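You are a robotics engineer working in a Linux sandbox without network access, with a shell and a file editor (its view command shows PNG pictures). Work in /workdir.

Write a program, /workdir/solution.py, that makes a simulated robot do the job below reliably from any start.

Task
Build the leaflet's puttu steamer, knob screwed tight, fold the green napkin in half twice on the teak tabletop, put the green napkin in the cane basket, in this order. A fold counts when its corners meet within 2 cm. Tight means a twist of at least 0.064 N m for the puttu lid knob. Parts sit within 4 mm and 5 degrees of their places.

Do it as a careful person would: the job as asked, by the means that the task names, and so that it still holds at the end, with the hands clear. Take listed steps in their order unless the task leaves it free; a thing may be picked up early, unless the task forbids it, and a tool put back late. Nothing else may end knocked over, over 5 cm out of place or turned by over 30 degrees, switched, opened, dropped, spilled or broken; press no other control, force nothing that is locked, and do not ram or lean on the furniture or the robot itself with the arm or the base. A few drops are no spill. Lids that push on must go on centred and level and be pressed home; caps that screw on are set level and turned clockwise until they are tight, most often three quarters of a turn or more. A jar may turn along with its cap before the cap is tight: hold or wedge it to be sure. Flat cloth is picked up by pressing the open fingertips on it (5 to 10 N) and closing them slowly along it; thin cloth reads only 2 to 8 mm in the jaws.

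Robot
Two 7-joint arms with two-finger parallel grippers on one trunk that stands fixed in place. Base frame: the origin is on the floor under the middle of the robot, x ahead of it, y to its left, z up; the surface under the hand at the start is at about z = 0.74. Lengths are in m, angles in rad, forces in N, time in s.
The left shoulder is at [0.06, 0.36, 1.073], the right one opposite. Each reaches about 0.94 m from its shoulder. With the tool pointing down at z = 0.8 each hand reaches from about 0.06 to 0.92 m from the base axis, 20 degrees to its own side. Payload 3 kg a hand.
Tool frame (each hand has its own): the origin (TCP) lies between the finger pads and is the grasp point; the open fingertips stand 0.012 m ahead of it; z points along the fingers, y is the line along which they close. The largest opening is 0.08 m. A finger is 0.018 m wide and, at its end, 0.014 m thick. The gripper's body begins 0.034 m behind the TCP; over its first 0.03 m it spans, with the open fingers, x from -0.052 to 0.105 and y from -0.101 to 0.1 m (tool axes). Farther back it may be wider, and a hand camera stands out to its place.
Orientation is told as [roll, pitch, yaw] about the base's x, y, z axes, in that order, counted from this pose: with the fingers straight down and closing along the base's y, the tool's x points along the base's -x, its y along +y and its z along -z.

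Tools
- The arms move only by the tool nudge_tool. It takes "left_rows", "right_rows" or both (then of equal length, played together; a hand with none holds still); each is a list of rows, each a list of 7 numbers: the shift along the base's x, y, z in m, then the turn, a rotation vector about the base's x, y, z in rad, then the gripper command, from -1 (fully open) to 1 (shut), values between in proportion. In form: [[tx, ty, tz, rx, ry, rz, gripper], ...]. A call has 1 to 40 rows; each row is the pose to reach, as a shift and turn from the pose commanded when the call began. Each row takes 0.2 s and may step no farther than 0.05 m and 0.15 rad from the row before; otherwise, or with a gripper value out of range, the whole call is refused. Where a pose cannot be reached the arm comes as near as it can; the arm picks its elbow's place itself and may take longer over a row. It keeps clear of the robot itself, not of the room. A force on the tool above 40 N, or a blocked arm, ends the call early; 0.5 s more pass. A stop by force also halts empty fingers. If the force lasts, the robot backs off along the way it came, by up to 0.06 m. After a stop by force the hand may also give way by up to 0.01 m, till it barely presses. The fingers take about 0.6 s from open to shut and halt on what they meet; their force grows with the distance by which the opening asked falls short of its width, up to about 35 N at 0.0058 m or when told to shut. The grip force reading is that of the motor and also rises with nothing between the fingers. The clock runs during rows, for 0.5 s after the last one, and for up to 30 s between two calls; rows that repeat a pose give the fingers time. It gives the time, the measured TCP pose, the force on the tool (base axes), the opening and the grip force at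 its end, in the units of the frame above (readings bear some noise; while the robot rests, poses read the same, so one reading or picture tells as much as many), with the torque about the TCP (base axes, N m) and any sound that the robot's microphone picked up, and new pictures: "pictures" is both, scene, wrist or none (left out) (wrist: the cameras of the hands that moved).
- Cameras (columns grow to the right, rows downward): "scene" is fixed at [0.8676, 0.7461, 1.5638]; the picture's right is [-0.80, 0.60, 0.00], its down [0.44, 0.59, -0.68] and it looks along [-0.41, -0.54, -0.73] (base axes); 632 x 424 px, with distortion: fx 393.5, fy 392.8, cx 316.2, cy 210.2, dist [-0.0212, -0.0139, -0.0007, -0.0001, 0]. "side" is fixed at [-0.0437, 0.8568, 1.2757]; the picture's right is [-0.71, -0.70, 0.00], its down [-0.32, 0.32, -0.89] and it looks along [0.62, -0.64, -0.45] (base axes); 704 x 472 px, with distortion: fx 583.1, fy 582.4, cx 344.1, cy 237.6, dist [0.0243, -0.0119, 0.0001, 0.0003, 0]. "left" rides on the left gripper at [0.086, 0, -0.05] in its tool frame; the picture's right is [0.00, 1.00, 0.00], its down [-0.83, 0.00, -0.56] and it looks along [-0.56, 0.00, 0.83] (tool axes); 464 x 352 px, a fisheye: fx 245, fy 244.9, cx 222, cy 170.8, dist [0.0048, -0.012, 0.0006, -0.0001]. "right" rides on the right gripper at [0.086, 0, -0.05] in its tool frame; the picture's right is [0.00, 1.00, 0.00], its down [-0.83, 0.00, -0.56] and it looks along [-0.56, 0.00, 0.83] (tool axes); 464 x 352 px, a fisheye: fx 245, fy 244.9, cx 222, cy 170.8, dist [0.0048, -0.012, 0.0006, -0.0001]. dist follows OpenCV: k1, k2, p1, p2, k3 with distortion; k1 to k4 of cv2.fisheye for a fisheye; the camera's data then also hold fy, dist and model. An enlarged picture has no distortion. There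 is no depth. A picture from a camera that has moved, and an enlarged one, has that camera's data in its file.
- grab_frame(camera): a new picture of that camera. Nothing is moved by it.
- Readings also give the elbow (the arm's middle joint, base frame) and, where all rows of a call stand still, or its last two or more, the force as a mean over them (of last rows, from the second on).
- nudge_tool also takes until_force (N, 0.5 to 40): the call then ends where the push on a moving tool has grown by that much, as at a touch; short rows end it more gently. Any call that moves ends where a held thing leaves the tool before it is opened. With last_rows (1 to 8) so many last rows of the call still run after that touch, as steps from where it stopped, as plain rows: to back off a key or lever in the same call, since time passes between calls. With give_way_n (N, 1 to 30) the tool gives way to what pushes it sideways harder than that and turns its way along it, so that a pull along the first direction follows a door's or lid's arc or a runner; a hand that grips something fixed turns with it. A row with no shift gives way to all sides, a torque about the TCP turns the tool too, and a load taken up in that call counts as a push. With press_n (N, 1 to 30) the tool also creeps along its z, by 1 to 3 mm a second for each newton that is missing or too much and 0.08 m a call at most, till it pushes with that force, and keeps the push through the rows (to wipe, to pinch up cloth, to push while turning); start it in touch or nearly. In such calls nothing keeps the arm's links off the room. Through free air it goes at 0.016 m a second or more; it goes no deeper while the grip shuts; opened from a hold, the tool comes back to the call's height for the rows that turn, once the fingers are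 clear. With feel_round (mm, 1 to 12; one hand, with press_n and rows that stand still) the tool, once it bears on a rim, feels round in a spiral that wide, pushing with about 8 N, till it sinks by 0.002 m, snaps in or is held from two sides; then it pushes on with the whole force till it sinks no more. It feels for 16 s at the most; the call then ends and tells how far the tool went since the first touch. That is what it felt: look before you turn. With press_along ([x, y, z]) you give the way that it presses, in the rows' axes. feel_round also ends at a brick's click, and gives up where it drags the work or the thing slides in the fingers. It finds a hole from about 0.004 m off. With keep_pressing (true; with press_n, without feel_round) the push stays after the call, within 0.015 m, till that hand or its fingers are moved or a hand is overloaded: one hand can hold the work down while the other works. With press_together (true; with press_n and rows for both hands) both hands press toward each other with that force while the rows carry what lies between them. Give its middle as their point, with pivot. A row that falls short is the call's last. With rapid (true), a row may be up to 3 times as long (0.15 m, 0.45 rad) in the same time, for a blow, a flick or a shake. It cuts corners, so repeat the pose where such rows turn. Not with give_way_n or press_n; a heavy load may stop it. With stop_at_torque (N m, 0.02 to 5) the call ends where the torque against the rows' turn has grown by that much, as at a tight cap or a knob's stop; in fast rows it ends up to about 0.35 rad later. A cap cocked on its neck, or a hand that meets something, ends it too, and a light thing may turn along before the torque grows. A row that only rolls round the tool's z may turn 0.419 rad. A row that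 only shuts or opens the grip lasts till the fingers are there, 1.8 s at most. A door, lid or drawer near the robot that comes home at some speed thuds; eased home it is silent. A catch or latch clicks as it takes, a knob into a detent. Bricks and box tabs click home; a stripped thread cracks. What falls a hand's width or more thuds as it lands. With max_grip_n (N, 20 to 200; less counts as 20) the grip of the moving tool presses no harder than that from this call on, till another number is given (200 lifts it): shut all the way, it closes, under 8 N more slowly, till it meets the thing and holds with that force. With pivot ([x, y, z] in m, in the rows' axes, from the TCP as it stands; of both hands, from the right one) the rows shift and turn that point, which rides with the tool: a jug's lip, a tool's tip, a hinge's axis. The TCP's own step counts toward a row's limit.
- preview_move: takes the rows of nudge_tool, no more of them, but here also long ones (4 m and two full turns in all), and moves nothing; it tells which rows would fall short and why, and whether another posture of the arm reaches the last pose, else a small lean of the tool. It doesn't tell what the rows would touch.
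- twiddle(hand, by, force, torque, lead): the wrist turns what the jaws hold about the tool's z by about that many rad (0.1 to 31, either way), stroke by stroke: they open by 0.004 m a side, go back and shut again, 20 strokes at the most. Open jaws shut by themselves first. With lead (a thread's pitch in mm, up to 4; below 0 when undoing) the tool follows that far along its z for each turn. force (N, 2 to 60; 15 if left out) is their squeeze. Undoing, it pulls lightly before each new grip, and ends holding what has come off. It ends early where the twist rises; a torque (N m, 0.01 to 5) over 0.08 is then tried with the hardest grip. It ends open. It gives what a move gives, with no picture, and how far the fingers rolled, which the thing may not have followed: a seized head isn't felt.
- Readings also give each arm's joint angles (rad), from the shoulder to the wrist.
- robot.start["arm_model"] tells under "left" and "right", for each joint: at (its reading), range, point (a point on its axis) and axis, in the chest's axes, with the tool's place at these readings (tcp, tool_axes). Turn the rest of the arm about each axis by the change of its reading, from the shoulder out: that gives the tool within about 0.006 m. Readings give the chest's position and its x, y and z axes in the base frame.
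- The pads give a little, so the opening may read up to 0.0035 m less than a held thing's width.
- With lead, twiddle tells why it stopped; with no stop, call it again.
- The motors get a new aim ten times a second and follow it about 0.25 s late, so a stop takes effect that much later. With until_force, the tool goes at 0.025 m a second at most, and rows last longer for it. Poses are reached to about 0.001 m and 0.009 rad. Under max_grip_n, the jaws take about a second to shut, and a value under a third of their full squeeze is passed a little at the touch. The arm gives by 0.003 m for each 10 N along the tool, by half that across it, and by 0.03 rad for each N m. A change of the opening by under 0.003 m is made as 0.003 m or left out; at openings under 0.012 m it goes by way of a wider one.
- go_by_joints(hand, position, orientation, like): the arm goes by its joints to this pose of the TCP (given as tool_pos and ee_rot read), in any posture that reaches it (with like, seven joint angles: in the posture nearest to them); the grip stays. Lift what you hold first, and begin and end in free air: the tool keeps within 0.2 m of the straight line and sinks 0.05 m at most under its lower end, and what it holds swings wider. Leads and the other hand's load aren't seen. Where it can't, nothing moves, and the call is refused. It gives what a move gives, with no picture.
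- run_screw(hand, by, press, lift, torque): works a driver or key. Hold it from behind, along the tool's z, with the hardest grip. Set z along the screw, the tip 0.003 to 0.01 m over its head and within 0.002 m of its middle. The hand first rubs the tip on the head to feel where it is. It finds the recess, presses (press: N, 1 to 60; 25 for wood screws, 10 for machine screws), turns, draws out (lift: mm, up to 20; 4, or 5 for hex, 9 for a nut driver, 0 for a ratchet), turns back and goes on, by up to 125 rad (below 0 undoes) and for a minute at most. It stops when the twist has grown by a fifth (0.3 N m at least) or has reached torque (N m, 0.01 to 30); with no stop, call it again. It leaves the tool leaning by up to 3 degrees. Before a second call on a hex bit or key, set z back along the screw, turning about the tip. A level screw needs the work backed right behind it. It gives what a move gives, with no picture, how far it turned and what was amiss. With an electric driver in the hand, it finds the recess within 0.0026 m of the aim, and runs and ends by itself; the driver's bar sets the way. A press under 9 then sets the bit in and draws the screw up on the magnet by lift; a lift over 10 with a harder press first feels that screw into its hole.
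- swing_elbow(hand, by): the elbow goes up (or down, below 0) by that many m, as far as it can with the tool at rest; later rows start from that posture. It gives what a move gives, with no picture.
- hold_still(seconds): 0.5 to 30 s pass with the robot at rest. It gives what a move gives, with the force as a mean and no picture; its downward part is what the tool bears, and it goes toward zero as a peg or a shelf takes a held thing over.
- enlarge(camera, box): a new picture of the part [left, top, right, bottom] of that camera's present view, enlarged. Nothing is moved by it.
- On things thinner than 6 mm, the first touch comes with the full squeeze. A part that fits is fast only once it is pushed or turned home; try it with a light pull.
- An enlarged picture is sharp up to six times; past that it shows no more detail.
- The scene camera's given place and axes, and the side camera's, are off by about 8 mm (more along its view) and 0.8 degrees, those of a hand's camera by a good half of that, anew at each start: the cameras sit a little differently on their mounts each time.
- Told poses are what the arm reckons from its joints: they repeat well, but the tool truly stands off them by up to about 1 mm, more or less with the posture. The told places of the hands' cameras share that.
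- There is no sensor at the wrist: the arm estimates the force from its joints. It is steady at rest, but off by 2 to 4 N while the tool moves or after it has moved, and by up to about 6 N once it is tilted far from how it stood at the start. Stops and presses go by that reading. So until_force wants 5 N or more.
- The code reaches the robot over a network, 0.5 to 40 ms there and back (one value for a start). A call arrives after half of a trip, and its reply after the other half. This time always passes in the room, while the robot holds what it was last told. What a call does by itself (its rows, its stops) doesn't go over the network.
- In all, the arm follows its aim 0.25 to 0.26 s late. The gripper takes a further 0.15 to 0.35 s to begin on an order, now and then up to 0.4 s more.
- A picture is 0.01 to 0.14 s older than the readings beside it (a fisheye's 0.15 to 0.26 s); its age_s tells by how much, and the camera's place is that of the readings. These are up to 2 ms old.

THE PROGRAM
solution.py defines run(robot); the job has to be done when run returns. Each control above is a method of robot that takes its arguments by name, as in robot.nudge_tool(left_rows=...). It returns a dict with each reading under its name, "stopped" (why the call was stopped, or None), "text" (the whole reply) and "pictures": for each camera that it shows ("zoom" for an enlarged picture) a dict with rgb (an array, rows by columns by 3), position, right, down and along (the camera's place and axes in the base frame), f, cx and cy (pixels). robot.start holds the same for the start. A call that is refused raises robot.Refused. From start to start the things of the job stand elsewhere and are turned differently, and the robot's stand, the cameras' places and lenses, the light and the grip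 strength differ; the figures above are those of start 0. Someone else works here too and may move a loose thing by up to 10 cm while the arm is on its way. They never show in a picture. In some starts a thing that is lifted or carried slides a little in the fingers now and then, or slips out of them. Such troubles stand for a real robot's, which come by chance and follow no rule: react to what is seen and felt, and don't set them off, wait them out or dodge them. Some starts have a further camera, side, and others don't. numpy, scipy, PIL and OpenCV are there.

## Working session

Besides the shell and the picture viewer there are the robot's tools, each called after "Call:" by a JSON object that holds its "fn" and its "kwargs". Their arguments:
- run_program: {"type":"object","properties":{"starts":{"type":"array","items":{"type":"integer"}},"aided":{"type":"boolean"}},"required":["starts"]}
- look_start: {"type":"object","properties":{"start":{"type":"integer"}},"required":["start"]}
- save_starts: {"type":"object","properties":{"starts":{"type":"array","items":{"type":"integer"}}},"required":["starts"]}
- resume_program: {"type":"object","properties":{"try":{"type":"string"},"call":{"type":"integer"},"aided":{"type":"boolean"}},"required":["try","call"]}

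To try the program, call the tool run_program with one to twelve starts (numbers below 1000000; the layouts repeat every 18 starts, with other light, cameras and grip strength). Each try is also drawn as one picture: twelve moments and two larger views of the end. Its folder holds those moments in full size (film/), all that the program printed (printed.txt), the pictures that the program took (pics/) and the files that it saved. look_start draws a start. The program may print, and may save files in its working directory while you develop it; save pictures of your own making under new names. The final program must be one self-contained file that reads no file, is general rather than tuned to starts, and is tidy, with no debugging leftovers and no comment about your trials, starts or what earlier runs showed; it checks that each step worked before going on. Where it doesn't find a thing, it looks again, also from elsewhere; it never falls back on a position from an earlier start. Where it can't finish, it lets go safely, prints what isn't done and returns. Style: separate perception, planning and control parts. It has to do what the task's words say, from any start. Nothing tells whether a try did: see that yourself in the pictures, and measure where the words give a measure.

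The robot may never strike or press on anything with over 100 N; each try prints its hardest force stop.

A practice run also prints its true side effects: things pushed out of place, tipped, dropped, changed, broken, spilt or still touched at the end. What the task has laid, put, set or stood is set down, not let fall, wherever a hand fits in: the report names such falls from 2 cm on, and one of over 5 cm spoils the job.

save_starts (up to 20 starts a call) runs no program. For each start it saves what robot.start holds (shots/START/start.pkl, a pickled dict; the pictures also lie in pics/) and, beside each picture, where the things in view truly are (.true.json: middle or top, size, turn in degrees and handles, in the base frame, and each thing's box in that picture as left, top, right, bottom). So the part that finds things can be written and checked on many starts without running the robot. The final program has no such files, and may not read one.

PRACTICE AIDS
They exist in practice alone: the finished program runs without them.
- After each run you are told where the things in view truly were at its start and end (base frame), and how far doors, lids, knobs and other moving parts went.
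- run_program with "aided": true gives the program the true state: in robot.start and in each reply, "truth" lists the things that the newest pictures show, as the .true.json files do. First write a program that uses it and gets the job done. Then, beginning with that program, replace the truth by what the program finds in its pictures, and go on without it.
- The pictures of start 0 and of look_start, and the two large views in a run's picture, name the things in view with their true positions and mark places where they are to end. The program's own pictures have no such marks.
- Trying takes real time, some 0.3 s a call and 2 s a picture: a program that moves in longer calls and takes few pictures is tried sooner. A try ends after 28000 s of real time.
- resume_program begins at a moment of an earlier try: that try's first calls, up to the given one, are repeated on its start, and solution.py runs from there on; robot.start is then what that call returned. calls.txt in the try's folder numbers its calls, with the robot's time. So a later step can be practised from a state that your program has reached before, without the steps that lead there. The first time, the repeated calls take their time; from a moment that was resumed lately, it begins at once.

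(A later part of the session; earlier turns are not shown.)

Call:
{"fn": "run_program", "kwargs": {"starts": [234,252,235,253,243,261,228,246,231,249,232,237], "aided": true}}

```text
start 234: the program ran to its end; ended at 417 s after 243 calls; force stops 0; side effects: none; picture: runs/066_start234/film.png
truly, at the start (base frame, m): puttu pot middle [0.541, 0.308, 0.799], turned -25.0 degrees; steam nozzle middle [0.374, 0.277, 0.772], turned 92.0 degrees; sieve disc middle [0.659, 0.395, 0.764], turned 101.0 degrees; puttu cup lid middle [0.564, 0.476, 0.77], turned -167.0 degrees; puttu cup middle [0.405, 0.494, 0.781], turned 59.0 degrees; puttu lid knob middle [0.397, 0.352, 0.759], turned -100.0 degrees; green napkin middle [0.493, -0.022, 0.764], its own corners [[0.524, -0.028, 0.741], [0.47, 0.064, 0.741], [0.427, 0.028, 0.757], [0.575, -0.16, 0.754]], 18% lying open; teak tabletop top [0.685, 0.003, 0.74], turned -90.0 degrees; cane basket top [0.485, -0.308, 0.745], turned -98.0 degrees; yellow prep board middle [0.497, 0.361, 0.745], turned -88.0 degrees; cane basket middle [0.485, -0.308, 0.757], turned -98.0 degrees; puttu steamer leaflet middle [0.845, 0.402, 0.873], turned -75.0 degrees
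truly, at the end (base frame, m): puttu pot middle [0.541, 0.691, 0.789], turned -25.0 degrees; steam nozzle middle [0.374, 0.277, 0.772], turned 92.0 degrees; sieve disc middle [0.659, 0.395, 0.764], turned 101.0 degrees; puttu cup lid middle [0.564, 0.476, 0.77], turned -167.0 degrees; puttu cup middle [0.405, 0.494, 0.781], turned 59.0 degrees; puttu lid knob middle [0.397, 0.352, 0.759], turned -100.0 degrees; green napkin middle [0.479, -0.311, 0.749], its own corners [[0.377, -0.36, 0.749], [0.378, -0.351, 0.748], [0.386, -0.38, 0.761], [0.374, -0.368, 0.747]], 26% lying open; teak tabletop top [0.685, 0.003, 0.74], turned -90.0 degrees; cane basket top [0.485, -0.308, 0.745], turned -98.0 degrees; cane basket middle [0.485, -0.308, 0.757], turned -98.0 degrees

start 252: the program ran to its end; ended at 783 s after 399 calls; force stops 0; side effects: none; picture: runs/066_start252/film.png
truly, at the start (base frame, m): puttu pot middle [0.541, 0.308, 0.799], turned -25.0 degrees; steam nozzle middle [0.374, 0.277, 0.772], turned 92.0 degrees; sieve disc middle [0.659, 0.395, 0.764], turned 101.0 degrees; puttu cup lid middle [0.564, 0.476, 0.77], turned -167.0 degrees; puttu cup middle [0.405, 0.494, 0.781], turned 59.0 degrees; puttu lid knob middle [0.397, 0.352, 0.759], turned -100.0 degrees; green napkin middle [0.493, -0.022, 0.764], its own corners [[0.524, -0.028, 0.741], [0.47, 0.064, 0.741], [0.427, 0.028, 0.757], [0.575, -0.16, 0.754]], 18% lying open; teak tabletop top [0.685, 0.003, 0.74], turned -90.0 degrees; cane basket top [0.485, -0.308, 0.745], turned -98.0 degrees; yellow prep board middle [0.497, 0.361, 0.745], turned -88.0 degrees; puttu steamer leaflet middle [0.845, 0.402, 0.873], turned -75.0 degrees; cane basket middle [0.485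, -0.308, 0.757], turned -98.0 degrees
truly, at the end (base frame, m): puttu pot middle [0.54, 0.69, 0.789], turned -24.0 degrees; steam nozzle middle [0.374, 0.277, 0.772], turned 92.0 degrees; sieve disc middle [0.659, 0.395, 0.764], turned 101.0 degrees; puttu cup lid middle [0.564, 0.476, 0.77], turned -167.0 degrees; puttu cup middle [0.405, 0.494, 0.781], turned 59.0 degrees; puttu lid knob middle [0.397, 0.352, 0.759], turned -100.0 degrees; green napkin middle [0.473, -0.304, 0.749], its own corners [[0.43, -0.215, 0.768], [0.406, -0.214, 0.745], [0.397, -0.197, 0.746], [0.39, -0.21, 0.755]], 27% lying open; teak tabletop top [0.685, 0.003, 0.74], turned -90.0 degrees; cane basket top [0.485, -0.308, 0.745], turned -98.0 degrees; cane basket middle [0.485, -0.308, 0.757], turned -98.0 degrees

start 235: the program ran to its end; ended at 744 s after 416 calls; force stops 5, the hardest at 40 N; side effects: none; picture: runs/066_start235/film.png
truly, at the start (base frame, m): puttu pot middle [0.554, 0.43, 0.799], turned -33.0 degrees; steam nozzle middle [0.418, 0.459, 0.772], turned 89.0 degrees; sieve disc middle [0.722, 0.517, 0.761], turned 92.0 degrees; puttu cup lid middle [0.609, 0.65, 0.77], turned -153.0 degrees; puttu cup middle [0.465, 0.614, 0.781], turned 179.0 degrees; puttu lid knob middle [0.409, 0.549, 0.759], turned 89.0 degrees; green napkin middle [0.588, 0.264, 0.764], its own corners [[0.602, 0.251, 0.742], [0.609, 0.36, 0.741], [0.546, 0.337, 0.743], [0.598, 0.12, 0.747]], 18% lying open; teak tabletop top [0.735, 0.203, 0.74], turned -90.0 degrees; cane basket top [0.511, -0.164, 0.745], turned -77.0 degrees; yellow prep board middle [0.544, 0.538, 0.745], turned -91.0 degrees; cane basket middle [0.511, -0.164, 0.757], turned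 -77.0 degrees
truly, at the end (base frame, m): puttu pot middle [0.439, 0.827, 0.789], turned -28.0 degrees; steam nozzle middle [0.418, 0.459, 0.772], turned 89.0 degrees; sieve disc middle [0.722, 0.517, 0.761], turned 92.0 degrees; puttu cup lid middle [0.609, 0.65, 0.77], turned -153.0 degrees; puttu cup middle [0.465, 0.614, 0.781], turned 179.0 degrees; puttu lid knob middle [0.409, 0.549, 0.759], turned 89.0 degrees; green napkin middle [0.582, 0.201, 0.75], its own corners [[0.661, 0.301, 0.741], [0.666, 0.137, 0.752], [0.717, 0.171, 0.741], [0.67, 0.196, 0.741]], 28% lying open; teak tabletop top [0.735, 0.203, 0.74], turned -90.0 degrees; cane basket top [0.511, -0.164, 0.745], turned -77.0 degrees; cane basket middle [0.511, -0.164, 0.757], turned -77.0 degrees
the napkin slipped out of the fingers
a layer stayed on the table
Fold 2 is not neat and has to be made again.
Fold 1 is not neat and has to be made again.

start 253: the program ran to its end; ended at 506 s after 278 calls; force stops 1, the hardest at 40 N; side effects: none; picture: runs/066_start253/film.png
truly, at the start (base frame, m): puttu pot middle [0.554, 0.43, 0.799], turned -33.0 degrees; steam nozzle middle [0.418, 0.459, 0.772], turned 89.0 degrees; sieve disc middle [0.722, 0.517, 0.761], turned 92.0 degrees; puttu cup lid middle [0.609, 0.65, 0.77], turned -153.0 degrees; puttu cup middle [0.465, 0.614, 0.781], turned 179.0 degrees; puttu lid knob middle [0.409, 0.549, 0.759], turned 89.0 degrees; green napkin middle [0.588, 0.264, 0.764], its own corners [[0.602, 0.251, 0.742], [0.609, 0.36, 0.741], [0.546, 0.337, 0.743], [0.598, 0.12, 0.747]], 18% lying open; teak tabletop top [0.735, 0.203, 0.74], turned -90.0 degrees; cane basket top [0.511, -0.164, 0.745], turned -77.0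 degrees; cane basket middle [0.511, -0.164, 0.757], turned -77.0 degrees; yellow prep board middle [0.544, 0.538, 0.745], turned -91.0 degrees
truly, at the end (base frame, m): puttu pot middle [0.444, 0.844, 0.789], turned -24.0 degrees; steam nozzle middle [0.418, 0.459, 0.772], turned 89.0 degrees; sieve disc middle [0.722, 0.517, 0.761], turned 92.0 degrees; puttu cup lid middle [0.609, 0.65, 0.77], turned -153.0 degrees; puttu cup middle [0.465, 0.614, 0.781], turned 179.0 degrees; puttu lid knob middle [0.409, 0.549, 0.759], turned 89.0 degrees; green napkin middle [0.492, -0.153, 0.748], its own corners [[0.39, -0.102, 0.756], [0.393, -0.09, 0.751], [0.394, -0.08, 0.746], [0.403, -0.074, 0.746]], 26% lying open; teak tabletop top [0.735, 0.203, 0.74], turned -90.0 degrees; cane basket top [0.511, -0.164, 0.745], turned -77.0 degrees; cane basket middle [0.511, -0.164, 0.757], turned -77.0 degrees

start 243: the program ran to its end; ended at 791 s after 395 calls; force stops 0; side effects: none; picture: runs/066_start243/film.png
truly, at the start (base frame, m): puttu pot middle [0.572, 0.367, 0.799], turned 49.0 degrees; steam nozzle middle [0.427, 0.366, 0.772], turned 94.0 degrees; sieve disc middle [0.71, 0.441, 0.764], turned 108.0 degrees; puttu cup lid middle [0.626, 0.565, 0.77], turned -162.0 degrees; puttu cup middle [0.486, 0.523, 0.781], turned -176.0 degrees; puttu lid knob middle [0.378, 0.434, 0.759], turned -135.0 degrees; green napkin middle [0.516, 0.07, 0.76], its own corners [[0.542, 0.069, 0.741], [0.519, 0.167, 0.741], [0.463, 0.122, 0.759], [0.549, -0.071, 0.741]], 21% lying open; teak tabletop top [0.735, 0.103, 0.74], turned -90.0 degrees; cane basket top [0.532, -0.24, 0.745], turned -88.0 degrees; yellow prep board middle [0.546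, 0.455, 0.745], turned -86.0 degrees; cane basket middle [0.532, -0.24, 0.757], turned -88.0 degrees
truly, at the end (base frame, m): puttu pot middle [0.439, 0.784, 0.789], turned 48.0 degrees; steam nozzle middle [0.427, 0.366, 0.772], turned 94.0 degrees; sieve disc middle [0.71, 0.441, 0.764], turned 108.0 degrees; puttu cup lid middle [0.626, 0.565, 0.77], turned -162.0 degrees; puttu cup middle [0.486, 0.523, 0.781], turned -176.0 degrees; puttu lid knob middle [0.378, 0.434, 0.759], turned -135.0 degrees; green napkin middle [0.509, -0.219, 0.753], its own corners [[0.399, -0.16, 0.785], [0.399, -0.181, 0.802], [0.418, -0.309, 0.751], [0.454, -0.322, 0.747]], 29% lying open; teak tabletop top [0.735, 0.103, 0.74], turned -90.0 degrees; cane basket top [0.532, -0.24, 0.745], turned -88.0 degrees; cane basket middle [0.532, -0.24, 0.757], turned -88.0 degrees
the napkin slipped out of the fingers
the napkin slipped out of the fingers

start 261: the program ran to its end; ended at 826 s after 455 calls; force stops 0; side effects: none; picture: runs/066_start261/film.png
truly, at the start (base frame, m): puttu pot middle [0.572, 0.367, 0.799], turned 49.0 degrees; steam nozzle middle [0.427, 0.366, 0.772], turned 94.0 degrees; sieve disc middle [0.71, 0.441, 0.764], turned 108.0 degrees; puttu cup lid middle [0.626, 0.566, 0.77], turned -162.0 degrees; puttu cup middle [0.486, 0.523, 0.781], turned -176.0 degrees; puttu lid knob middle [0.378, 0.434, 0.759], turned -135.0 degrees; green napkin middle [0.516, 0.071, 0.76], its own corners [[0.542, 0.069, 0.741], [0.518, 0.167, 0.741], [0.463, 0.123, 0.759], [0.549, -0.071, 0.741]], 21% lying open; teak tabletop top [0.735, 0.103, 0.74], turned -90.0 degrees; cane basket top [0.532, -0.24, 0.745], turned -88.0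 degrees; yellow prep board middle [0.546, 0.455, 0.745], turned -86.0 degrees; cane basket middle [0.532, -0.24, 0.757], turned -88.0 degrees
truly, at the end (base frame, m): puttu pot middle [0.439, 0.784, 0.789], turned 48.0 degrees; steam nozzle middle [0.427, 0.366, 0.772], turned 94.0 degrees; sieve disc middle [0.71, 0.441, 0.764], turned 108.0 degrees; puttu cup lid middle [0.626, 0.566, 0.77], turned -162.0 degrees; puttu cup middle [0.486, 0.523, 0.781], turned -176.0 degrees; puttu lid knob middle [0.378, 0.434, 0.759], turned -135.0 degrees; green napkin middle [0.516, -0.229, 0.751], its own corners [[0.428, -0.16, 0.756], [0.425, -0.141, 0.746], [0.445, -0.154, 0.748], [0.44, -0.157, 0.758]], 24% lying open; teak tabletop top [0.735, 0.103, 0.74], turned -90.0 degrees; cane basket top [0.532, -0.24, 0.745], turned -88.0 degrees; cane basket middle [0.532, -0.24, 0.757], turned -88.0 degrees
the corners of the first fold do not meet

start 228: the program ran to its end; ended at 852 s after 474 calls; force stops 4, the hardest at 40 N; side effects: none; picture: runs/066_start228/film.png
truly, at the start (base frame, m): puttu pot middle [0.471, 0.278, 0.799], turned 174.0 degrees; steam nozzle middle [0.28, 0.29, 0.772], turned -165.0 degrees; sieve disc middle [0.613, 0.263, 0.761], turned -156.0 degrees; puttu cup lid middle [0.592, 0.365, 0.77], turned -89.0 degrees; puttu cup middle [0.4, 0.495, 0.781], turned -113.0 degrees; puttu lid knob middle [0.264, 0.491, 0.754], turned 38.0 degrees; green napkin middle [0.526, 0.031, 0.764], its own corners [[0.553, 0.036, 0.741], [0.48, 0.116, 0.745], [0.478, 0.102, 0.751], [0.563, -0.119, 0.741]], 23% lying open; teak tabletop top [0.635, 0.053, 0.74], turned -90.0 degrees; cane basket top [0.431, -0.327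, 0.745], turned -90.0 degrees; yellow prep board middle [0.445, 0.402, 0.745], turned -90.0 degrees; cane basket middle [0.431, -0.327, 0.757], turned -90.0 degrees
truly, at the end (base frame, m): puttu pot middle [0.504, 0.73, 0.789], turned 174.0 degrees; steam nozzle middle [0.28, 0.29, 0.772], turned -165.0 degrees; sieve disc middle [0.613, 0.263, 0.761], turned -156.0 degrees; puttu cup lid middle [0.592, 0.365, 0.77], turned -89.0 degrees; puttu cup middle [0.4, 0.495, 0.781], turned -113.0 degrees; puttu lid knob middle [0.264, 0.491, 0.754], turned 38.0 degrees; green napkin middle [0.452, 0.112, 0.743], its own corners [[0.399, 0.219, 0.752], [0.418, 0.208, 0.763], [0.414, 0.22, 0.741], [0.427, 0.221, 0.743]], 27% lying open; teak tabletop top [0.635, 0.053, 0.74], turned -90.0 degrees; cane basket top [0.431, -0.327, 0.745], turned -90.0 degrees; cane basket middle [0.431, -0.327, 0.757], turned -90.0 degrees
Fold 2 is not neat and has to be made again.
Fold 1 is not neat and has to be made again.
a layer stayed on the table

start 246: the program ran to its end; ended at 578 s after 313 calls; force stops 1, the hardest at 40 N; side effects: none; picture: runs/066_start246/film.png
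truly, at the start (base frame, m): puttu pot middle [0.471, 0.278, 0.799], turned 174.0 degrees; steam nozzle middle [0.28, 0.29, 0.772], turned -165.0 degrees; sieve disc middle [0.613, 0.263, 0.761], turned -156.0 degrees; puttu cup lid middle [0.592, 0.365, 0.77], turned -89.0 degrees; puttu cup middle [0.4, 0.495, 0.781], turned -113.0 degrees; puttu lid knob middle [0.264, 0.491, 0.754], turned 38.0 degrees; green napkin middle [0.526, 0.031, 0.764], its own corners [[0.553, 0.036, 0.741], [0.48, 0.116, 0.745], [0.478, 0.102, 0.751], [0.563, -0.119, 0.741]], 23% lying open; teak tabletop top [0.635, 0.053, 0.74], turned -90.0 degrees; cane basket top [0.431, -0.327, 0.745], turned -90.0 degrees; yellow prep board middle [0.445, 0.402, 0.745], turned -90.0 degrees; puttu steamer leaflet middle [0.805, 0.445, 0.873], turned -81.0 degrees; cane basket middle [0.431, -0.327, 0.757], turned -90.0 degrees
truly, at the end (base frame, m): puttu pot middle [0.508, 0.733, 0.789], turned 175.0 degrees; steam nozzle middle [0.28, 0.29, 0.772], turned -165.0 degrees; sieve disc middle [0.613, 0.263, 0.761], turned -156.0 degrees; puttu cup lid middle [0.592, 0.365, 0.77], turned -89.0 degrees; puttu cup middle [0.4, 0.495, 0.781], turned -113.0 degrees; puttu lid knob middle [0.264, 0.491, 0.754], turned 38.0 degrees; green napkin middle [0.626, 0.017, 0.75], its own corners [[0.684, 0.035, 0.741], [0.43, 0.105, 0.741], [0.779, 0.124, 0.741], [0.673, -0.047, 0.741]], 43% lying open; teak tabletop top [0.635, 0.053, 0.74], turned -90.0 degrees; cane basket top [0.431, -0.327, 0.745], turned -90.0 degrees; cane basket middle [0.431, -0.327, 0.757], turned -90.0 degrees
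the napkin slipped out of the fingers
the hands could not follow their way
Fold 2 is not neat and has to be made again.
Fold 1 is not neat and has to be made again.

start 231: the program ran to its end; ended at 569 s after 296 calls; force stops 0; side effects: none; picture: runs/066_start231/film.png
truly, at the start (base frame, m): puttu pot middle [0.472, 0.388, 0.799], turned 10.0 degrees; steam nozzle middle [0.31, 0.431, 0.772], turned -10.0 degrees; sieve disc middle [0.597, 0.576, 0.764], turned 146.0 degrees; puttu cup lid middle [0.499, 0.593, 0.77], turned 10.0 degrees; puttu cup middle [0.282, 0.604, 0.781], turned 26.0 degrees; puttu lid knob middle [0.519, 0.509, 0.759], turned 87.0 degrees; green napkin middle [0.551, 0.16, 0.759], its own corners [[0.571, 0.157, 0.741], [0.549, 0.264, 0.741], [0.488, 0.208, 0.754], [0.574, 0.016, 0.741]], 23% lying open; teak tabletop top [0.635, 0.153, 0.74], turned -90.0 degrees; cane basket top [0.441, -0.157, 0.745], turned -58.0 degrees; yellow prep board middle [0.445, 0.507, 0.745], turned -80.0 degrees; cane basket middle [0.441, -0.157, 0.757], turned -58.0 degrees
truly, at the end (base frame, m): puttu pot middle [0.419, 0.842, 0.789], turned 3.0 degrees; steam nozzle middle [0.303, 0.44, 0.772], turned -11.0 degrees; sieve disc middle [0.593, 0.577, 0.764], turned 144.0 degrees; puttu cup lid middle [0.495, 0.598, 0.77], turned 8.0 degrees; puttu cup middle [0.279, 0.615, 0.781], turned 24.0 degrees; puttu lid knob middle [0.513, 0.513, 0.759], turned 85.0 degrees; green napkin middle [0.451, 0.245, 0.748], its own corners [[0.492, 0.39, 0.745], [0.598, 0.168, 0.751], [0.541, 0.267, 0.745], [0.506, 0.359, 0.749]], 31% lying open; teak tabletop top [0.635, 0.153, 0.74], turned -90.0 degrees; cane basket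 top [0.441, -0.157, 0.745], turned -58.0 degrees; cane basket middle [0.441, -0.157, 0.757], turned -58.0 degrees
the napkin slipped out of the fingers
Fold 2 is not neat and has to be made again.
Fold 1 is not neat and has to be made again.
a pinch came up empty

start 249: the program ran to its end; ended at 747 s after 371 calls; force stops 2, the hardest at 40 N; side effects: none; picture: runs/066_start249/film.png
truly, at the start (base frame, m): puttu pot middle [0.472, 0.388, 0.799], turned 10.0 degrees; steam nozzle middle [0.31, 0.431, 0.772], turned -10.0 degrees; sieve disc middle [0.597, 0.576, 0.764], turned 146.0 degrees; puttu cup lid middle [0.499, 0.593, 0.77], turned 10.0 degrees; puttu cup middle [0.282, 0.604, 0.781], turned 26.0 degrees; puttu lid knob middle [0.519, 0.509, 0.759], turned 87.0 degrees; green napkin middle [0.551, 0.16, 0.759], its own corners [[0.571, 0.157, 0.741], [0.549, 0.264, 0.741], [0.488, 0.208, 0.754], [0.574, 0.016, 0.741]], 23% lying open; teak tabletop top [0.635, 0.153, 0.74], turned -90.0 degrees; cane basket top [0.441, -0.157, 0.745], turned -58.0 degrees; yellow prep board middle [0.445, 0.507, 0.745], turned -80.0 degrees; cane basket middle [0.441, -0.157, 0.757], turned -58.0 degrees
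truly, at the end (base frame, m): puttu pot middle [0.413, 0.833, 0.789], turned 2.0 degrees; steam nozzle middle [0.31, 0.431, 0.772], turned -10.0 degrees; sieve disc middle [0.597, 0.576, 0.764], turned 146.0 degrees; puttu cup lid middle [0.499, 0.593, 0.77], turned 10.0 degrees; puttu cup middle [0.282, 0.604, 0.781], turned 26.0 degrees; puttu lid knob middle [0.519, 0.509, 0.759], turned 87.0 degrees; green napkin middle [0.429, 0.212, 0.745], its own corners [[0.322, 0.291, 0.741], [0.328, 0.298, 0.742], [0.382, 0.264, 0.743], [0.403, 0.255, 0.744]], 26% lying open; teak tabletop top [0.635, 0.153, 0.74], turned -90.0 degrees; cane basket top [0.441, -0.157, 0.745], turned -58.0 degrees; cane basket middle [0.441, -0.157, 0.757], turned -58.0 degrees
the napkin slipped out of the fingers
a pinch came up empty
Fold 2 is not neat and has to be made again.
Fold 1 is not neat and has to be made again.
a hand did not get to its place (out of reach)

start 232: the program ran to its end; ended at 687 s after 319 calls; force stops 2, the hardest at 40 N; side effects: none; picture: runs/066_start232/film.png
truly, at the start (base frame, m): puttu pot middle [0.469, 0.363, 0.799], turned 178.0 degrees; steam nozzle middle [0.337, 0.349, 0.772], turned -133.0 degrees; sieve disc middle [0.649, 0.443, 0.764], turned 110.0 degrees; puttu cup lid middle [0.576, 0.571, 0.77], turned 149.0 degrees; puttu cup middle [0.404, 0.566, 0.781], turned -74.0 degrees; puttu lid knob middle [0.32, 0.468, 0.759], turned -145.0 degrees; green napkin middle [0.502, 0.124, 0.765], its own corners [[0.527, 0.111, 0.741], [0.502, 0.224, 0.741], [0.442, 0.183, 0.774], [0.534, -0.045, 0.743]], 21% lying open; teak tabletop top [0.685, 0.103, 0.74], turned -90.0 degrees; cane basket top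 [0.502, -0.266, 0.745], turned -87.0 degrees; yellow prep board middle [0.489, 0.456, 0.745], turned -87.0 degrees; cane basket middle [0.502, -0.266, 0.757], turned -87.0 degrees
truly, at the end (base frame, m): puttu pot middle [0.508, 0.786, 0.789], turned 179.0 degrees; steam nozzle middle [0.337, 0.349, 0.772], turned -133.0 degrees; sieve disc middle [0.649, 0.443, 0.764], turned 110.0 degrees; puttu cup lid middle [0.576, 0.571, 0.77], turned 149.0 degrees; puttu cup middle [0.404, 0.566, 0.781], turned -74.0 degrees; puttu lid knob middle [0.32, 0.468, 0.759], turned -145.0 degrees; green napkin middle [0.619, 0.031, 0.742], its own corners [[0.807, 0.181, 0.752], [0.782, -0.152, 0.749], [0.432, -0.13, 0.747], [0.463, 0.215, 0.741]], 95% lying open; teak tabletop top [0.685, 0.103, 0.74], turned -90.0 degrees; cane basket top [0.502, -0.266, 0.745], turned -87.0 degrees; cane basket middle [0.502, -0.266, 0.757], turned -87.0 degrees
the corners of the first fold do not meet
the corners of the first fold do not meet

start 237: the program ran to its end; ended at 723 s after 378 calls; force stops 0; side effects: none; picture: runs/066_start237/film.png
truly, at the start (base frame, m): puttu pot middle [0.482, 0.341, 0.799], turned -89.0 degrees; steam nozzle middle [0.348, 0.291, 0.772], turned -76.0 degrees; sieve disc middle [0.623, 0.361, 0.764], turned 5.0 degrees; puttu cup lid middle [0.543, 0.541, 0.768], turned 137.0 degrees; puttu cup middle [0.367, 0.497, 0.781], turned 173.0 degrees; puttu lid knob middle [0.387, 0.388, 0.759], turned 102.0 degrees; green napkin middle [0.569, 0.015, 0.762], its own corners [[0.592, 0.004, 0.741], [0.597, 0.109, 0.741], [0.552, 0.096, 0.742], [0.497, -0.103, 0.741]], 22% lying open; teak tabletop top [0.685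, 0.053, 0.74], turned -90.0 degrees; cane basket top [0.53, -0.283, 0.745], turned -84.0 degrees; yellow prep board middle [0.481, 0.401, 0.745], turned -89.0 degrees
truly, at the end (base frame, m): puttu pot middle [0.391, 0.732, 0.789], turned -90.0 degrees; steam nozzle middle [0.348, 0.291, 0.772], turned -76.0 degrees; sieve disc middle [0.623, 0.361, 0.764], turned 5.0 degrees; puttu cup lid middle [0.543, 0.541, 0.768], turned 137.0 degrees; puttu cup middle [0.367, 0.497, 0.781], turned 173.0 degrees; puttu lid knob middle [0.387, 0.388, 0.759], turned 102.0 degrees; green napkin middle [0.649, 0.036, 0.746], its own corners [[0.591, 0.017, 0.756], [0.489, 0.044, 0.741], [0.523, -0.06, 0.742], [0.64, -0.062, 0.744]], 37% lying open; teak tabletop top [0.685, 0.053, 0.74], turned -90.0 degrees; cane basket top [0.53, -0.283, 0.745], turned -84.0 degrees; cane basket middle [0.53, -0.283, 0.757], turned -84.0 degrees
the napkin slipped out of the fingers
the hands could not follow their way
the napkin slipped out of the fingers
Fold 2 is not neat and has to be made again.
Fold 1 is not neat and has to be made again.
```

```bash
cd /workdir; for s in 234 252 253 261 243; do echo == $s; grep -v '^  #' runs/066_start$s/log.txt | awk '/PLAN fold/{f=1} f' | grep -v -e 'press ' -e pinch -e covered | cut -c1-150; done
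```

```text
== 234
 PLAN fold span 0.313 -6>75 [271, 91] run 0.27  lr
LOOK n04 0.48 f0 0 [357, 182] d [7, 11, 348, 349, 355, 356] z [3, 0, 1, 10] #100 t215 real 609
  skew 3
 IRON
LOOK n05 0.48 f1 1 [359, 181] d [8, 11, 348, 351, 354, 356] z [3, 0, 1, 10] #129 t254 real 716
 PLAN turn span 0.128 -14>-15 [130, 66] run 0.00 (0.15, 0.0) lr
  held [0.0066, 0.0036] [0.0069, 0.0036]
LOOK n06 0.25 f2 1 [182, 182] d [3, 7, 8, 16, 17, 19] z [3, 0, 16, 6] #173 t317 real 954
   back [8, 3] true 0(1,5,3) 1(2,11,0) 2(12,7,16) 3(0,6,6) xy 12 3d 19
LOOK n07 0.25 f2 1 [183, 181] d [3, 7, 8, 16, 17, 19] z [3, 0, 16, 6] #177 t320 real 959
   back [7, 3] true 0(1,4,3) 1(2,10,0) 2(12,6,16) 3(0,5,6) xy 12 3d 19
 PLAN stow span 0.142 -18>-11 [249, -312] run 0.18 (0.15, 0.0) lr
  held [0.0063, 0.0063] [0.006, 0.0063]
LOOK n08 0.26 f2 1 [198, 180] d [9, 10, 18, 26, 29, 38] z [9, 8, 20, 9] #201 t362 real 1119
   back [18, -2] true 0(5,20,4) 1(1,29,3) 2(24,1,15) 3(3,11,4) xy 36 3d 38
 PULL right 12 dir 173 dip 0.028 0.0 6 [19] [5]
LOOK n09 0.26 f2 1 [197, 180] d [8, 10, 18, 25, 26, 35] z [10, 7, 19, 8] #220 t391 real 1180
   back [15, -1] true 0(3,20,5) 1(2,30,2) 2(20,2,14) 3(0,13,3) xy 33 3d 35
 PULL left 5 dir 170 dip 0.028 0.0 5 [20] [4]
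LOOK n10 0.26 f2 1 [197, 180] d [9, 9, 17, 22, 25, 33] z [8, 7, 20, 6] #236 t412 real 1218
   back [10, 0] true 0(2,21,3) 1(1,30,2) 2(15,3,15) 3(1,13,1) xy 30 3d 33
LOOK n11 0.26 f2 1 [197, 179] d [9, 9, 17, 22, 25, 33] z [8, 7, 20, 6] #240 t415 real 1222
   back [10, 0] true 0(2,21,3) 1(1,30,2) 2(15,3,15) 3(1,12,1) xy 30 3d 33
STOWED [9, 9, 17, 22, 25, 33]
end t 417.4 real 1226
== 252
 PLAN fold span 0.318 -180>-112 [219, -41] run 0.27  lr
LOOK n11 0.49 f0 0 [357, 185] d [6, 13, 350, 350, 352, 352] z [0, 1, 0, 13] #254 t557 real 1362
  skew 0
 IRON
LOOK n12 0.49 f1 1 [360, 187] d [6, 12, 350, 351, 352, 353] z [0, 1, 0, 12] #282 t603 real 1454
 PLAN turn span 0.137 -22>-23 [118, 57] run 0.00 (0.15, 0.0) lr
  held [0.0049, 0.0055] [0.0049, 0.0055]
LOOK n13 0.26 f2 1 [192, 191] d [13, 15, 28, 31, 35, 41] z [24, 2, 0, 17] #321 t661 real 1645
   back [27, -1] true 0(37,5,24) 1(17,13,2) 2(4,4,0) 3(33,-5,17) xy 34 3d 41
 PULL left 21 dir 154 dip 0.014 0.0 6 [15] [5]
LOOK n14 0.26 f2 1 [192, 188] d [14, 17, 27, 28, 35, 39] z [25, 1, 2, 17] #338 t688 real 1694
   back [24, 2] true 0(34,7,25) 1(11,17,1) 2(3,7,2) 3(23,-2,17) xy 31 3d 39
 PULL left 18 dir 159 dip 0.014 0.0 5 [14] [5]
LOOK n15 0.26 f2 1 [191, 188] d [15, 15, 24, 25, 32, 36] z [20, 0, 0, 12] #354 t709 real 1742
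   back [25, 1] true 0(32,1,20) 1(14,18,0) 2(3,8,0) 3(20,-3,12) xy 30 3d 36
 PULL left 19 dir 163 dip 0.014 0.0 5 [15] [5]
LOOK n16 0.26 f2 1 [191, 188] d [14, 16, 23, 26, 32, 35] z [20, 0, 0, 11] #370 t730 real 1785
   back [26, 1] true 0(32,1,20) 1(14,19,0) 2(4,9,0) 3(19,-4,11) xy 29 3d 35
 PLAN stow span 0.151 -6>-7 [247, -316] run 0.18 (0.15, 0.0) lr
  held [0.0023, 0.0022] [0.0023, 0.0022]
LOOK n17 0.27 f2 1 [192, 190] d [17, 19, 19, 33, 42, 44] z [27, 4, 5, 14] #392 t778 real 1920
   back [2, 2] true 0(45,8,22) 1(22,13,-1) 2(9,-1,0) 3(5,13,9) xy 40 3d 44
LOOK n18 0.27 f2 1 [192, 190] d [17, 19, 19, 33, 42, 44] z [27, 4, 5, 14] #396 t780 real 1924
   back [2, 2] true 0(45,8,22) 1(22,13,-1) 2(9,-1,0) 3(5,13,9) xy 40 3d 44
STOWED [17, 19, 19, 33, 42, 44]
end t 782.6 real 1929
== 253
 PLAN fold span 0.318 172>82 [230, 233] run 0.27  lr
LOOK n05 0.49 f0 0 [364, 181] d [13, 18, 344, 351, 352, 359] z [3, 11, 13, 0] #122 t280 real 780
  skew 3
 IRON
LOOK n06 0.49 f1 1 [362, 181] d [13, 16, 345, 352, 353, 360] z [2, 9, 10, 0] #149 t318 real 880
 PLAN turn span 0.141 -6>-7 [95, 193] run 0.00 (0.0, 0.15) lr
  held [0.0043, 0.0023] [0.0043, 0.0023]
LOOK n07 0.25 f2 1 [184, 184] d [4, 11, 11, 19, 24, 27] z [12, 4, 0, 0] #190 t383 real 1087
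   back [17, 1] true 0(18,3,12) 1(-3,11,4) 2(-4,11,0) 3(3,3,0) xy 24 3d 27
 PULL left 11 dir 167 dip 0.014 0.0 4 [16] [5]
LOOK n08 0.25 f2 1 [182, 182] d [4, 10, 10, 13, 15, 18] z [11, 3, 0, 0] #206 t407 real 1135
   back [11, 2] true 0(11,3,11) 1(-1,7,3) 2(-3,7,0) 3(5,0,0) xy 14 3d 18
 PULL left 5 dir 164 dip 0.014 0.0 3 [16] [4]
LOOK n09 0.25 f2 1 [183, 182] d [4, 10, 10, 13, 14, 17] z [11, 3, 0, 0] #220 t423 real 1170
   back [11, 1] true 0(11,6,11) 1(0,11,3) 2(-2,10,0) 3(6,3,0) xy 14 3d 17
 PULL left 5 dir 163 dip 0.014 0.0 4 [16] [4]
LOOK n10 0.25 f2 1 [184, 183] d [4, 10, 11, 12, 14, 17] z [11, 3, 0, 0] #235 t440 real 1202
   back [10, 1] true 0(10,2,11) 1(-1,7,3) 2(-3,7,0) 3(5,-1,0) xy 13 3d 17
 PLAN stow span 0.142 -20>-72 [187, -217] run 0.18 (0.0, 0.15) lr
  held [0.0019, 0.0034] [0.0019, 0.0034]
LOOK n11 0.25 f2 1 [189, 183] d [11, 13, 17, 20, 29, 37] z [13, 8, 5, 5] #256 t479 real 1297
   back [31, -3] true 0(28,-2,8) 1(14,6,3) 2(2,8,0) 3(-2,18,0) xy 36 3d 37
 PULL left 25 dir 111 dip 0.014 0.0 4 [21] [4]
LOOK n12 0.25 f2 1 [190, 181] d [11, 11, 13, 20, 24, 32] z [15, 10, 5, 5] #271 t502 real 1342
   back [24, -1] true 0(24,1,10) 1(13,6,5) 2(4,10,0) 3(0,20,0) xy 31 3d 32
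LOOK n13 0.25 f2 1 [190, 181] d [11, 11, 13, 20, 24, 32] z [15, 10, 5, 5] #275 t504 real 1347
   back [24, -1] true 0(24,0,10) 1(13,6,5) 2(3,9,0) 3(0,20,0) xy 31 3d 32
STOWED [11, 11, 13, 20, 24, 32]
end t 506.2 real 1351
== 261
 PLAN fold span 0.316 177>-105 [214, -3] run 0.27  lr
LOOK n05 0.45 f0 0 [365, 177] d [5, 30, 340, 340, 348, 349] z [0, 0, 3, -1] #105 t214 real 557
  skew 11
PRINT the corners of the first fold do not meet
LOOK n06 0.45 f0 0 [366, 177] d [5, 30, 340, 340, 348, 349] z [0, 0, 3, -1] #109 t216 real 562
 PLAN hemFS span 0.276 -108>90 [205, 229] run 0.41  lr
  taut 0.276 -> 0.276
  brush 0.032 open 0.024
LOOK n07 0.80 f0 1 [357, 314] sheet 0:s53/d55/z4 1:s15/d57/z38 2:s9/d44/z9 3:s53/d57/z0 hems [52, 2, 6, 1] #132 t269 real 736
 STROKE lllllll
LOOK n08 0.82 f0 1 [356, 315] sheet 0:s52/d54/z4 1:s9/d35/z31 2:s8/d45/z7 3:s52/d56/z0 hems [52, 3, 15, 1] #180 t358 real 865
 PLAN hemPF span 0.215 7>0 [418, 74] run 0.44  lr
  brush 0.032 open 0.024
LOOK n09 0.89 f0 1 [356, 354] sheet 0:s6/d4/z0 1:s8/d8/z0 2:s60/d71/z0 3:s13/d17/z9 hems [3, 16, 37, 2] #198 t399 real 967
 STROKE -ll
LOOK n10 0.88 f0 1 [357, 354] sheet 0:s6/d6/z0 1:s9/d9/z0 2:s62/d71/z0 3:s13/d17/z9 hems [14, 44, 2, 2] #213 t429 real 1008
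 PLAN hemPF span 0.255 1>0 [418, 74] run 0.44  lr
  brush 0.029 open 0.024
LOOK n11 0.95 f0 1 [357, 356] sheet 0:s3/d8/z11 1:s12/d14/z5 2:s7/d6/z2 3:s12/d15/z0 hems [2, 5, 4, 2] #231 t476 real 1123
 STROKE l-
LOOK n12 0.95 f0 1 [357, 355] sheet 0:s3/d7/z11 1:s12/d13/z5 2:s7/d6/z2 3:s9/d9/z0 hems [2, 5, 4, 3] #240 t490 real 1142
 PLAN fold span 0.319 179>-105 [214, -3] run 0.27  lr
LOOK n13 0.45 f0 0 [359, 174] d [6, 13, 335, 339, 346, 350] z [11, 7, 0, 6] #259 t541 real 1251
  skew 0
 IRON
LOOK n14 0.45 f1 1 [362, 169] d [6, 7, 343, 346, 347, 351] z [10, 5, 0, 6] #289 t583 real 1334
 PLAN turn span 0.124 -14>-16 [144, 75] run 0.04 (0.3, 0.0) lr
  held [0.0046, 0.0066] [0.0046, 0.0069]
LOOK n15 0.25 f2 1 [195, 171] d [9, 11, 17, 21, 24, 31] z [9, 0, 0, 11] #332 t644 real 1526
   back [29, 9] true 0(19,11,9) 1(9,0,0) 2(1,4,0) 3(29,7,11) xy 29 3d 31
 PULL left 23 dir 166 dip 0.014 0.0 5 [15] [4]
LOOK n16 0.24 f2 1 [194, 173] d [5, 8, 24, 26, 26, 29] z [18, 2, 0, 16] #348 t669 real 1581
   back [24, 10] true 0(18,14,18) 1(5,2,2) 2(1,5,0) 3(25,11,16) xy 25 3d 29
 PULL left 18 dir 172 dip 0.014 0.0 5 [15] [4]
LOOK n17 0.24 f2 1 [190, 175] d [5, 7, 23, 25, 26, 27] z [19, 2, 0, 15] #364 t688 real 1629
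   back [22, 12] true 0(17,16,19) 1(6,2,2) 2(2,6,0) 3(22,13,15) xy 22 3d 27
 PULL left 16 dir 177 dip 0.014 0.0 4 [15] [5]
LOOK n18 0.24 f2 1 [195, 172] d [5, 7, 23, 24, 27, 27] z [20, 0, 0, 17] #379 t710 real 1677
   back [19, 9] true 0(14,13,20) 1(2,-1,0) 2(7,1,0) 3(20,10,17) xy 21 3d 27
 PLAN stow span 0.129 -0>2 [248, -240] run 0.18 (0.15, 0.0) lr
  held [0.0116, 0.0036] [0.0116, 0.004]
LOOK n19 0.23 f2 1 [182, 172] d [8, 13, 17, 17, 25, 29] z [28, 5, 14, 18] #404 t755 real 1850
   back [19, 16] true 0(10,19,23) 1(3,2,0) 2(15,11,9) 3(18,17,13) xy 21 3d 29
 PULL left 13 dir -178 dip 0.014 0.0 5 [19] [4]
LOOK n20 0.23 f2 1 [182, 173] d [11, 12, 22, 23, 25, 26] z [23, 5, 8, 17] #420 t778 real 1907
   back [15, 15] true 0(6,18,18) 1(1,0,0) 2(21,11,3) 3(15,17,12) xy 23 3d 26
 PULL left 9 dir -175 dip 0.014 0.0 7 [19] [5]
LOOK n21 0.23 f2 1 [182, 174] d [11, 16, 25, 25, 26, 27] z [22, 5, 7, 20] #438 t802 real 2021
   back [14, 16] true 0(5,19,17) 1(2,0,0) 2(24,13,2) 3(15,17,15) xy 26 3d 27
 PULL left 10 dir 98 dip 0.014 0.0 6 [19] [4]
LOOK n22 0.23 f2 1 [181, 178] d [12, 13, 20, 22, 24, 25] z [15, 5, 7, 17] #455 t825 real 2075
   back [17, 15] true 0(4,18,10) 1(3,-1,0) 2(22,14,2) 3(17,16,12) xy 24 3d 25
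end t 825.4 real 2075
== 243
 PLAN fold span 0.320 89>90 [220, 192] run 0.27  lr
LOOK n12 0.48 f0 0 [369, 181] d [11, 30, 327, 338, 351, 362] z [0, 22, 7, 0] #254 t574 real 1436
  skew 4
 IRON
LOOK n13 0.48 f1 1 [366, 182] d [11, 23, 334, 345, 351, 362] z [0, 21, 7, 0] #282 t625 real 1535
 PLAN turn span 0.131 2>-1 [93, 134] run 0.00 (0.0, 0.15) lr
  held [0.0026, 0.002] [0.0027, 0.002]
LOOK n14 0.26 f2 1 [196, 189] d [11, 14, 18, 19, 19, 19] z [10, 3, 0, 7] #319 t684 real 1720
   back [18, 13] true 0(4,4,10) 1(13,5,3) 2(1,20,0) 3(17,17,7) xy 19 3d 19
 PULL left 12 dir 179 dip 0.028 0.0 7 [15] [5]
LOOK n15 0.25 f2 1 [192, 184] d [9, 16, 16, 17, 17, 21] z [3, 0, 0, 11] #337 t707 real 1770
   back [13, 15] true 0(-1,5,3) 1(7,7,0) 2(-1,21,0) 3(12,19,11) xy 19 3d 21
 PULL left 7 dir 176 dip 0.028 0.0 4 [16] [4]
LOOK n16 0.25 f2 1 [192, 185] d [9, 17, 17, 17, 17, 21] z [4, 1, 0, 11] #352 t726 real 1809
   back [12, 16] true 0(-1,5,4) 1(7,8,1) 2(-1,22,0) 3(12,20,11) xy 20 3d 21
 PULL left 10 dir -95 dip 0.028 0.0 4 [15] [4]
LOOK n17 0.25 f2 1 [195, 185] d [10, 12, 16, 18, 18, 20] z [3, 0, 0, 7] #367 t745 real 1848
   back [18, 12] true 0(0,2,3) 1(9,7,0) 2(1,20,0) 3(17,13,7) xy 20 3d 20
 PLAN stow span 0.144 -4>-3 [248, -246] run 0.18 (0.0, 0.15) lr
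  held [0.0022, 0.0099] [0.0022, 0.0099]
LOOK n18 0.30 f2 0 [241, 214] d [27, 38, 139, 154, 161, 175] z [44, 61, 10, 6] #391 t788 real 2062
LOOK n19 0.30 f2 0 [238, 213] d [27, 38, 139, 154, 161, 175] z [44, 61, 10, 6] #395 t790 real 2066
end t 790.5 real 2066
```

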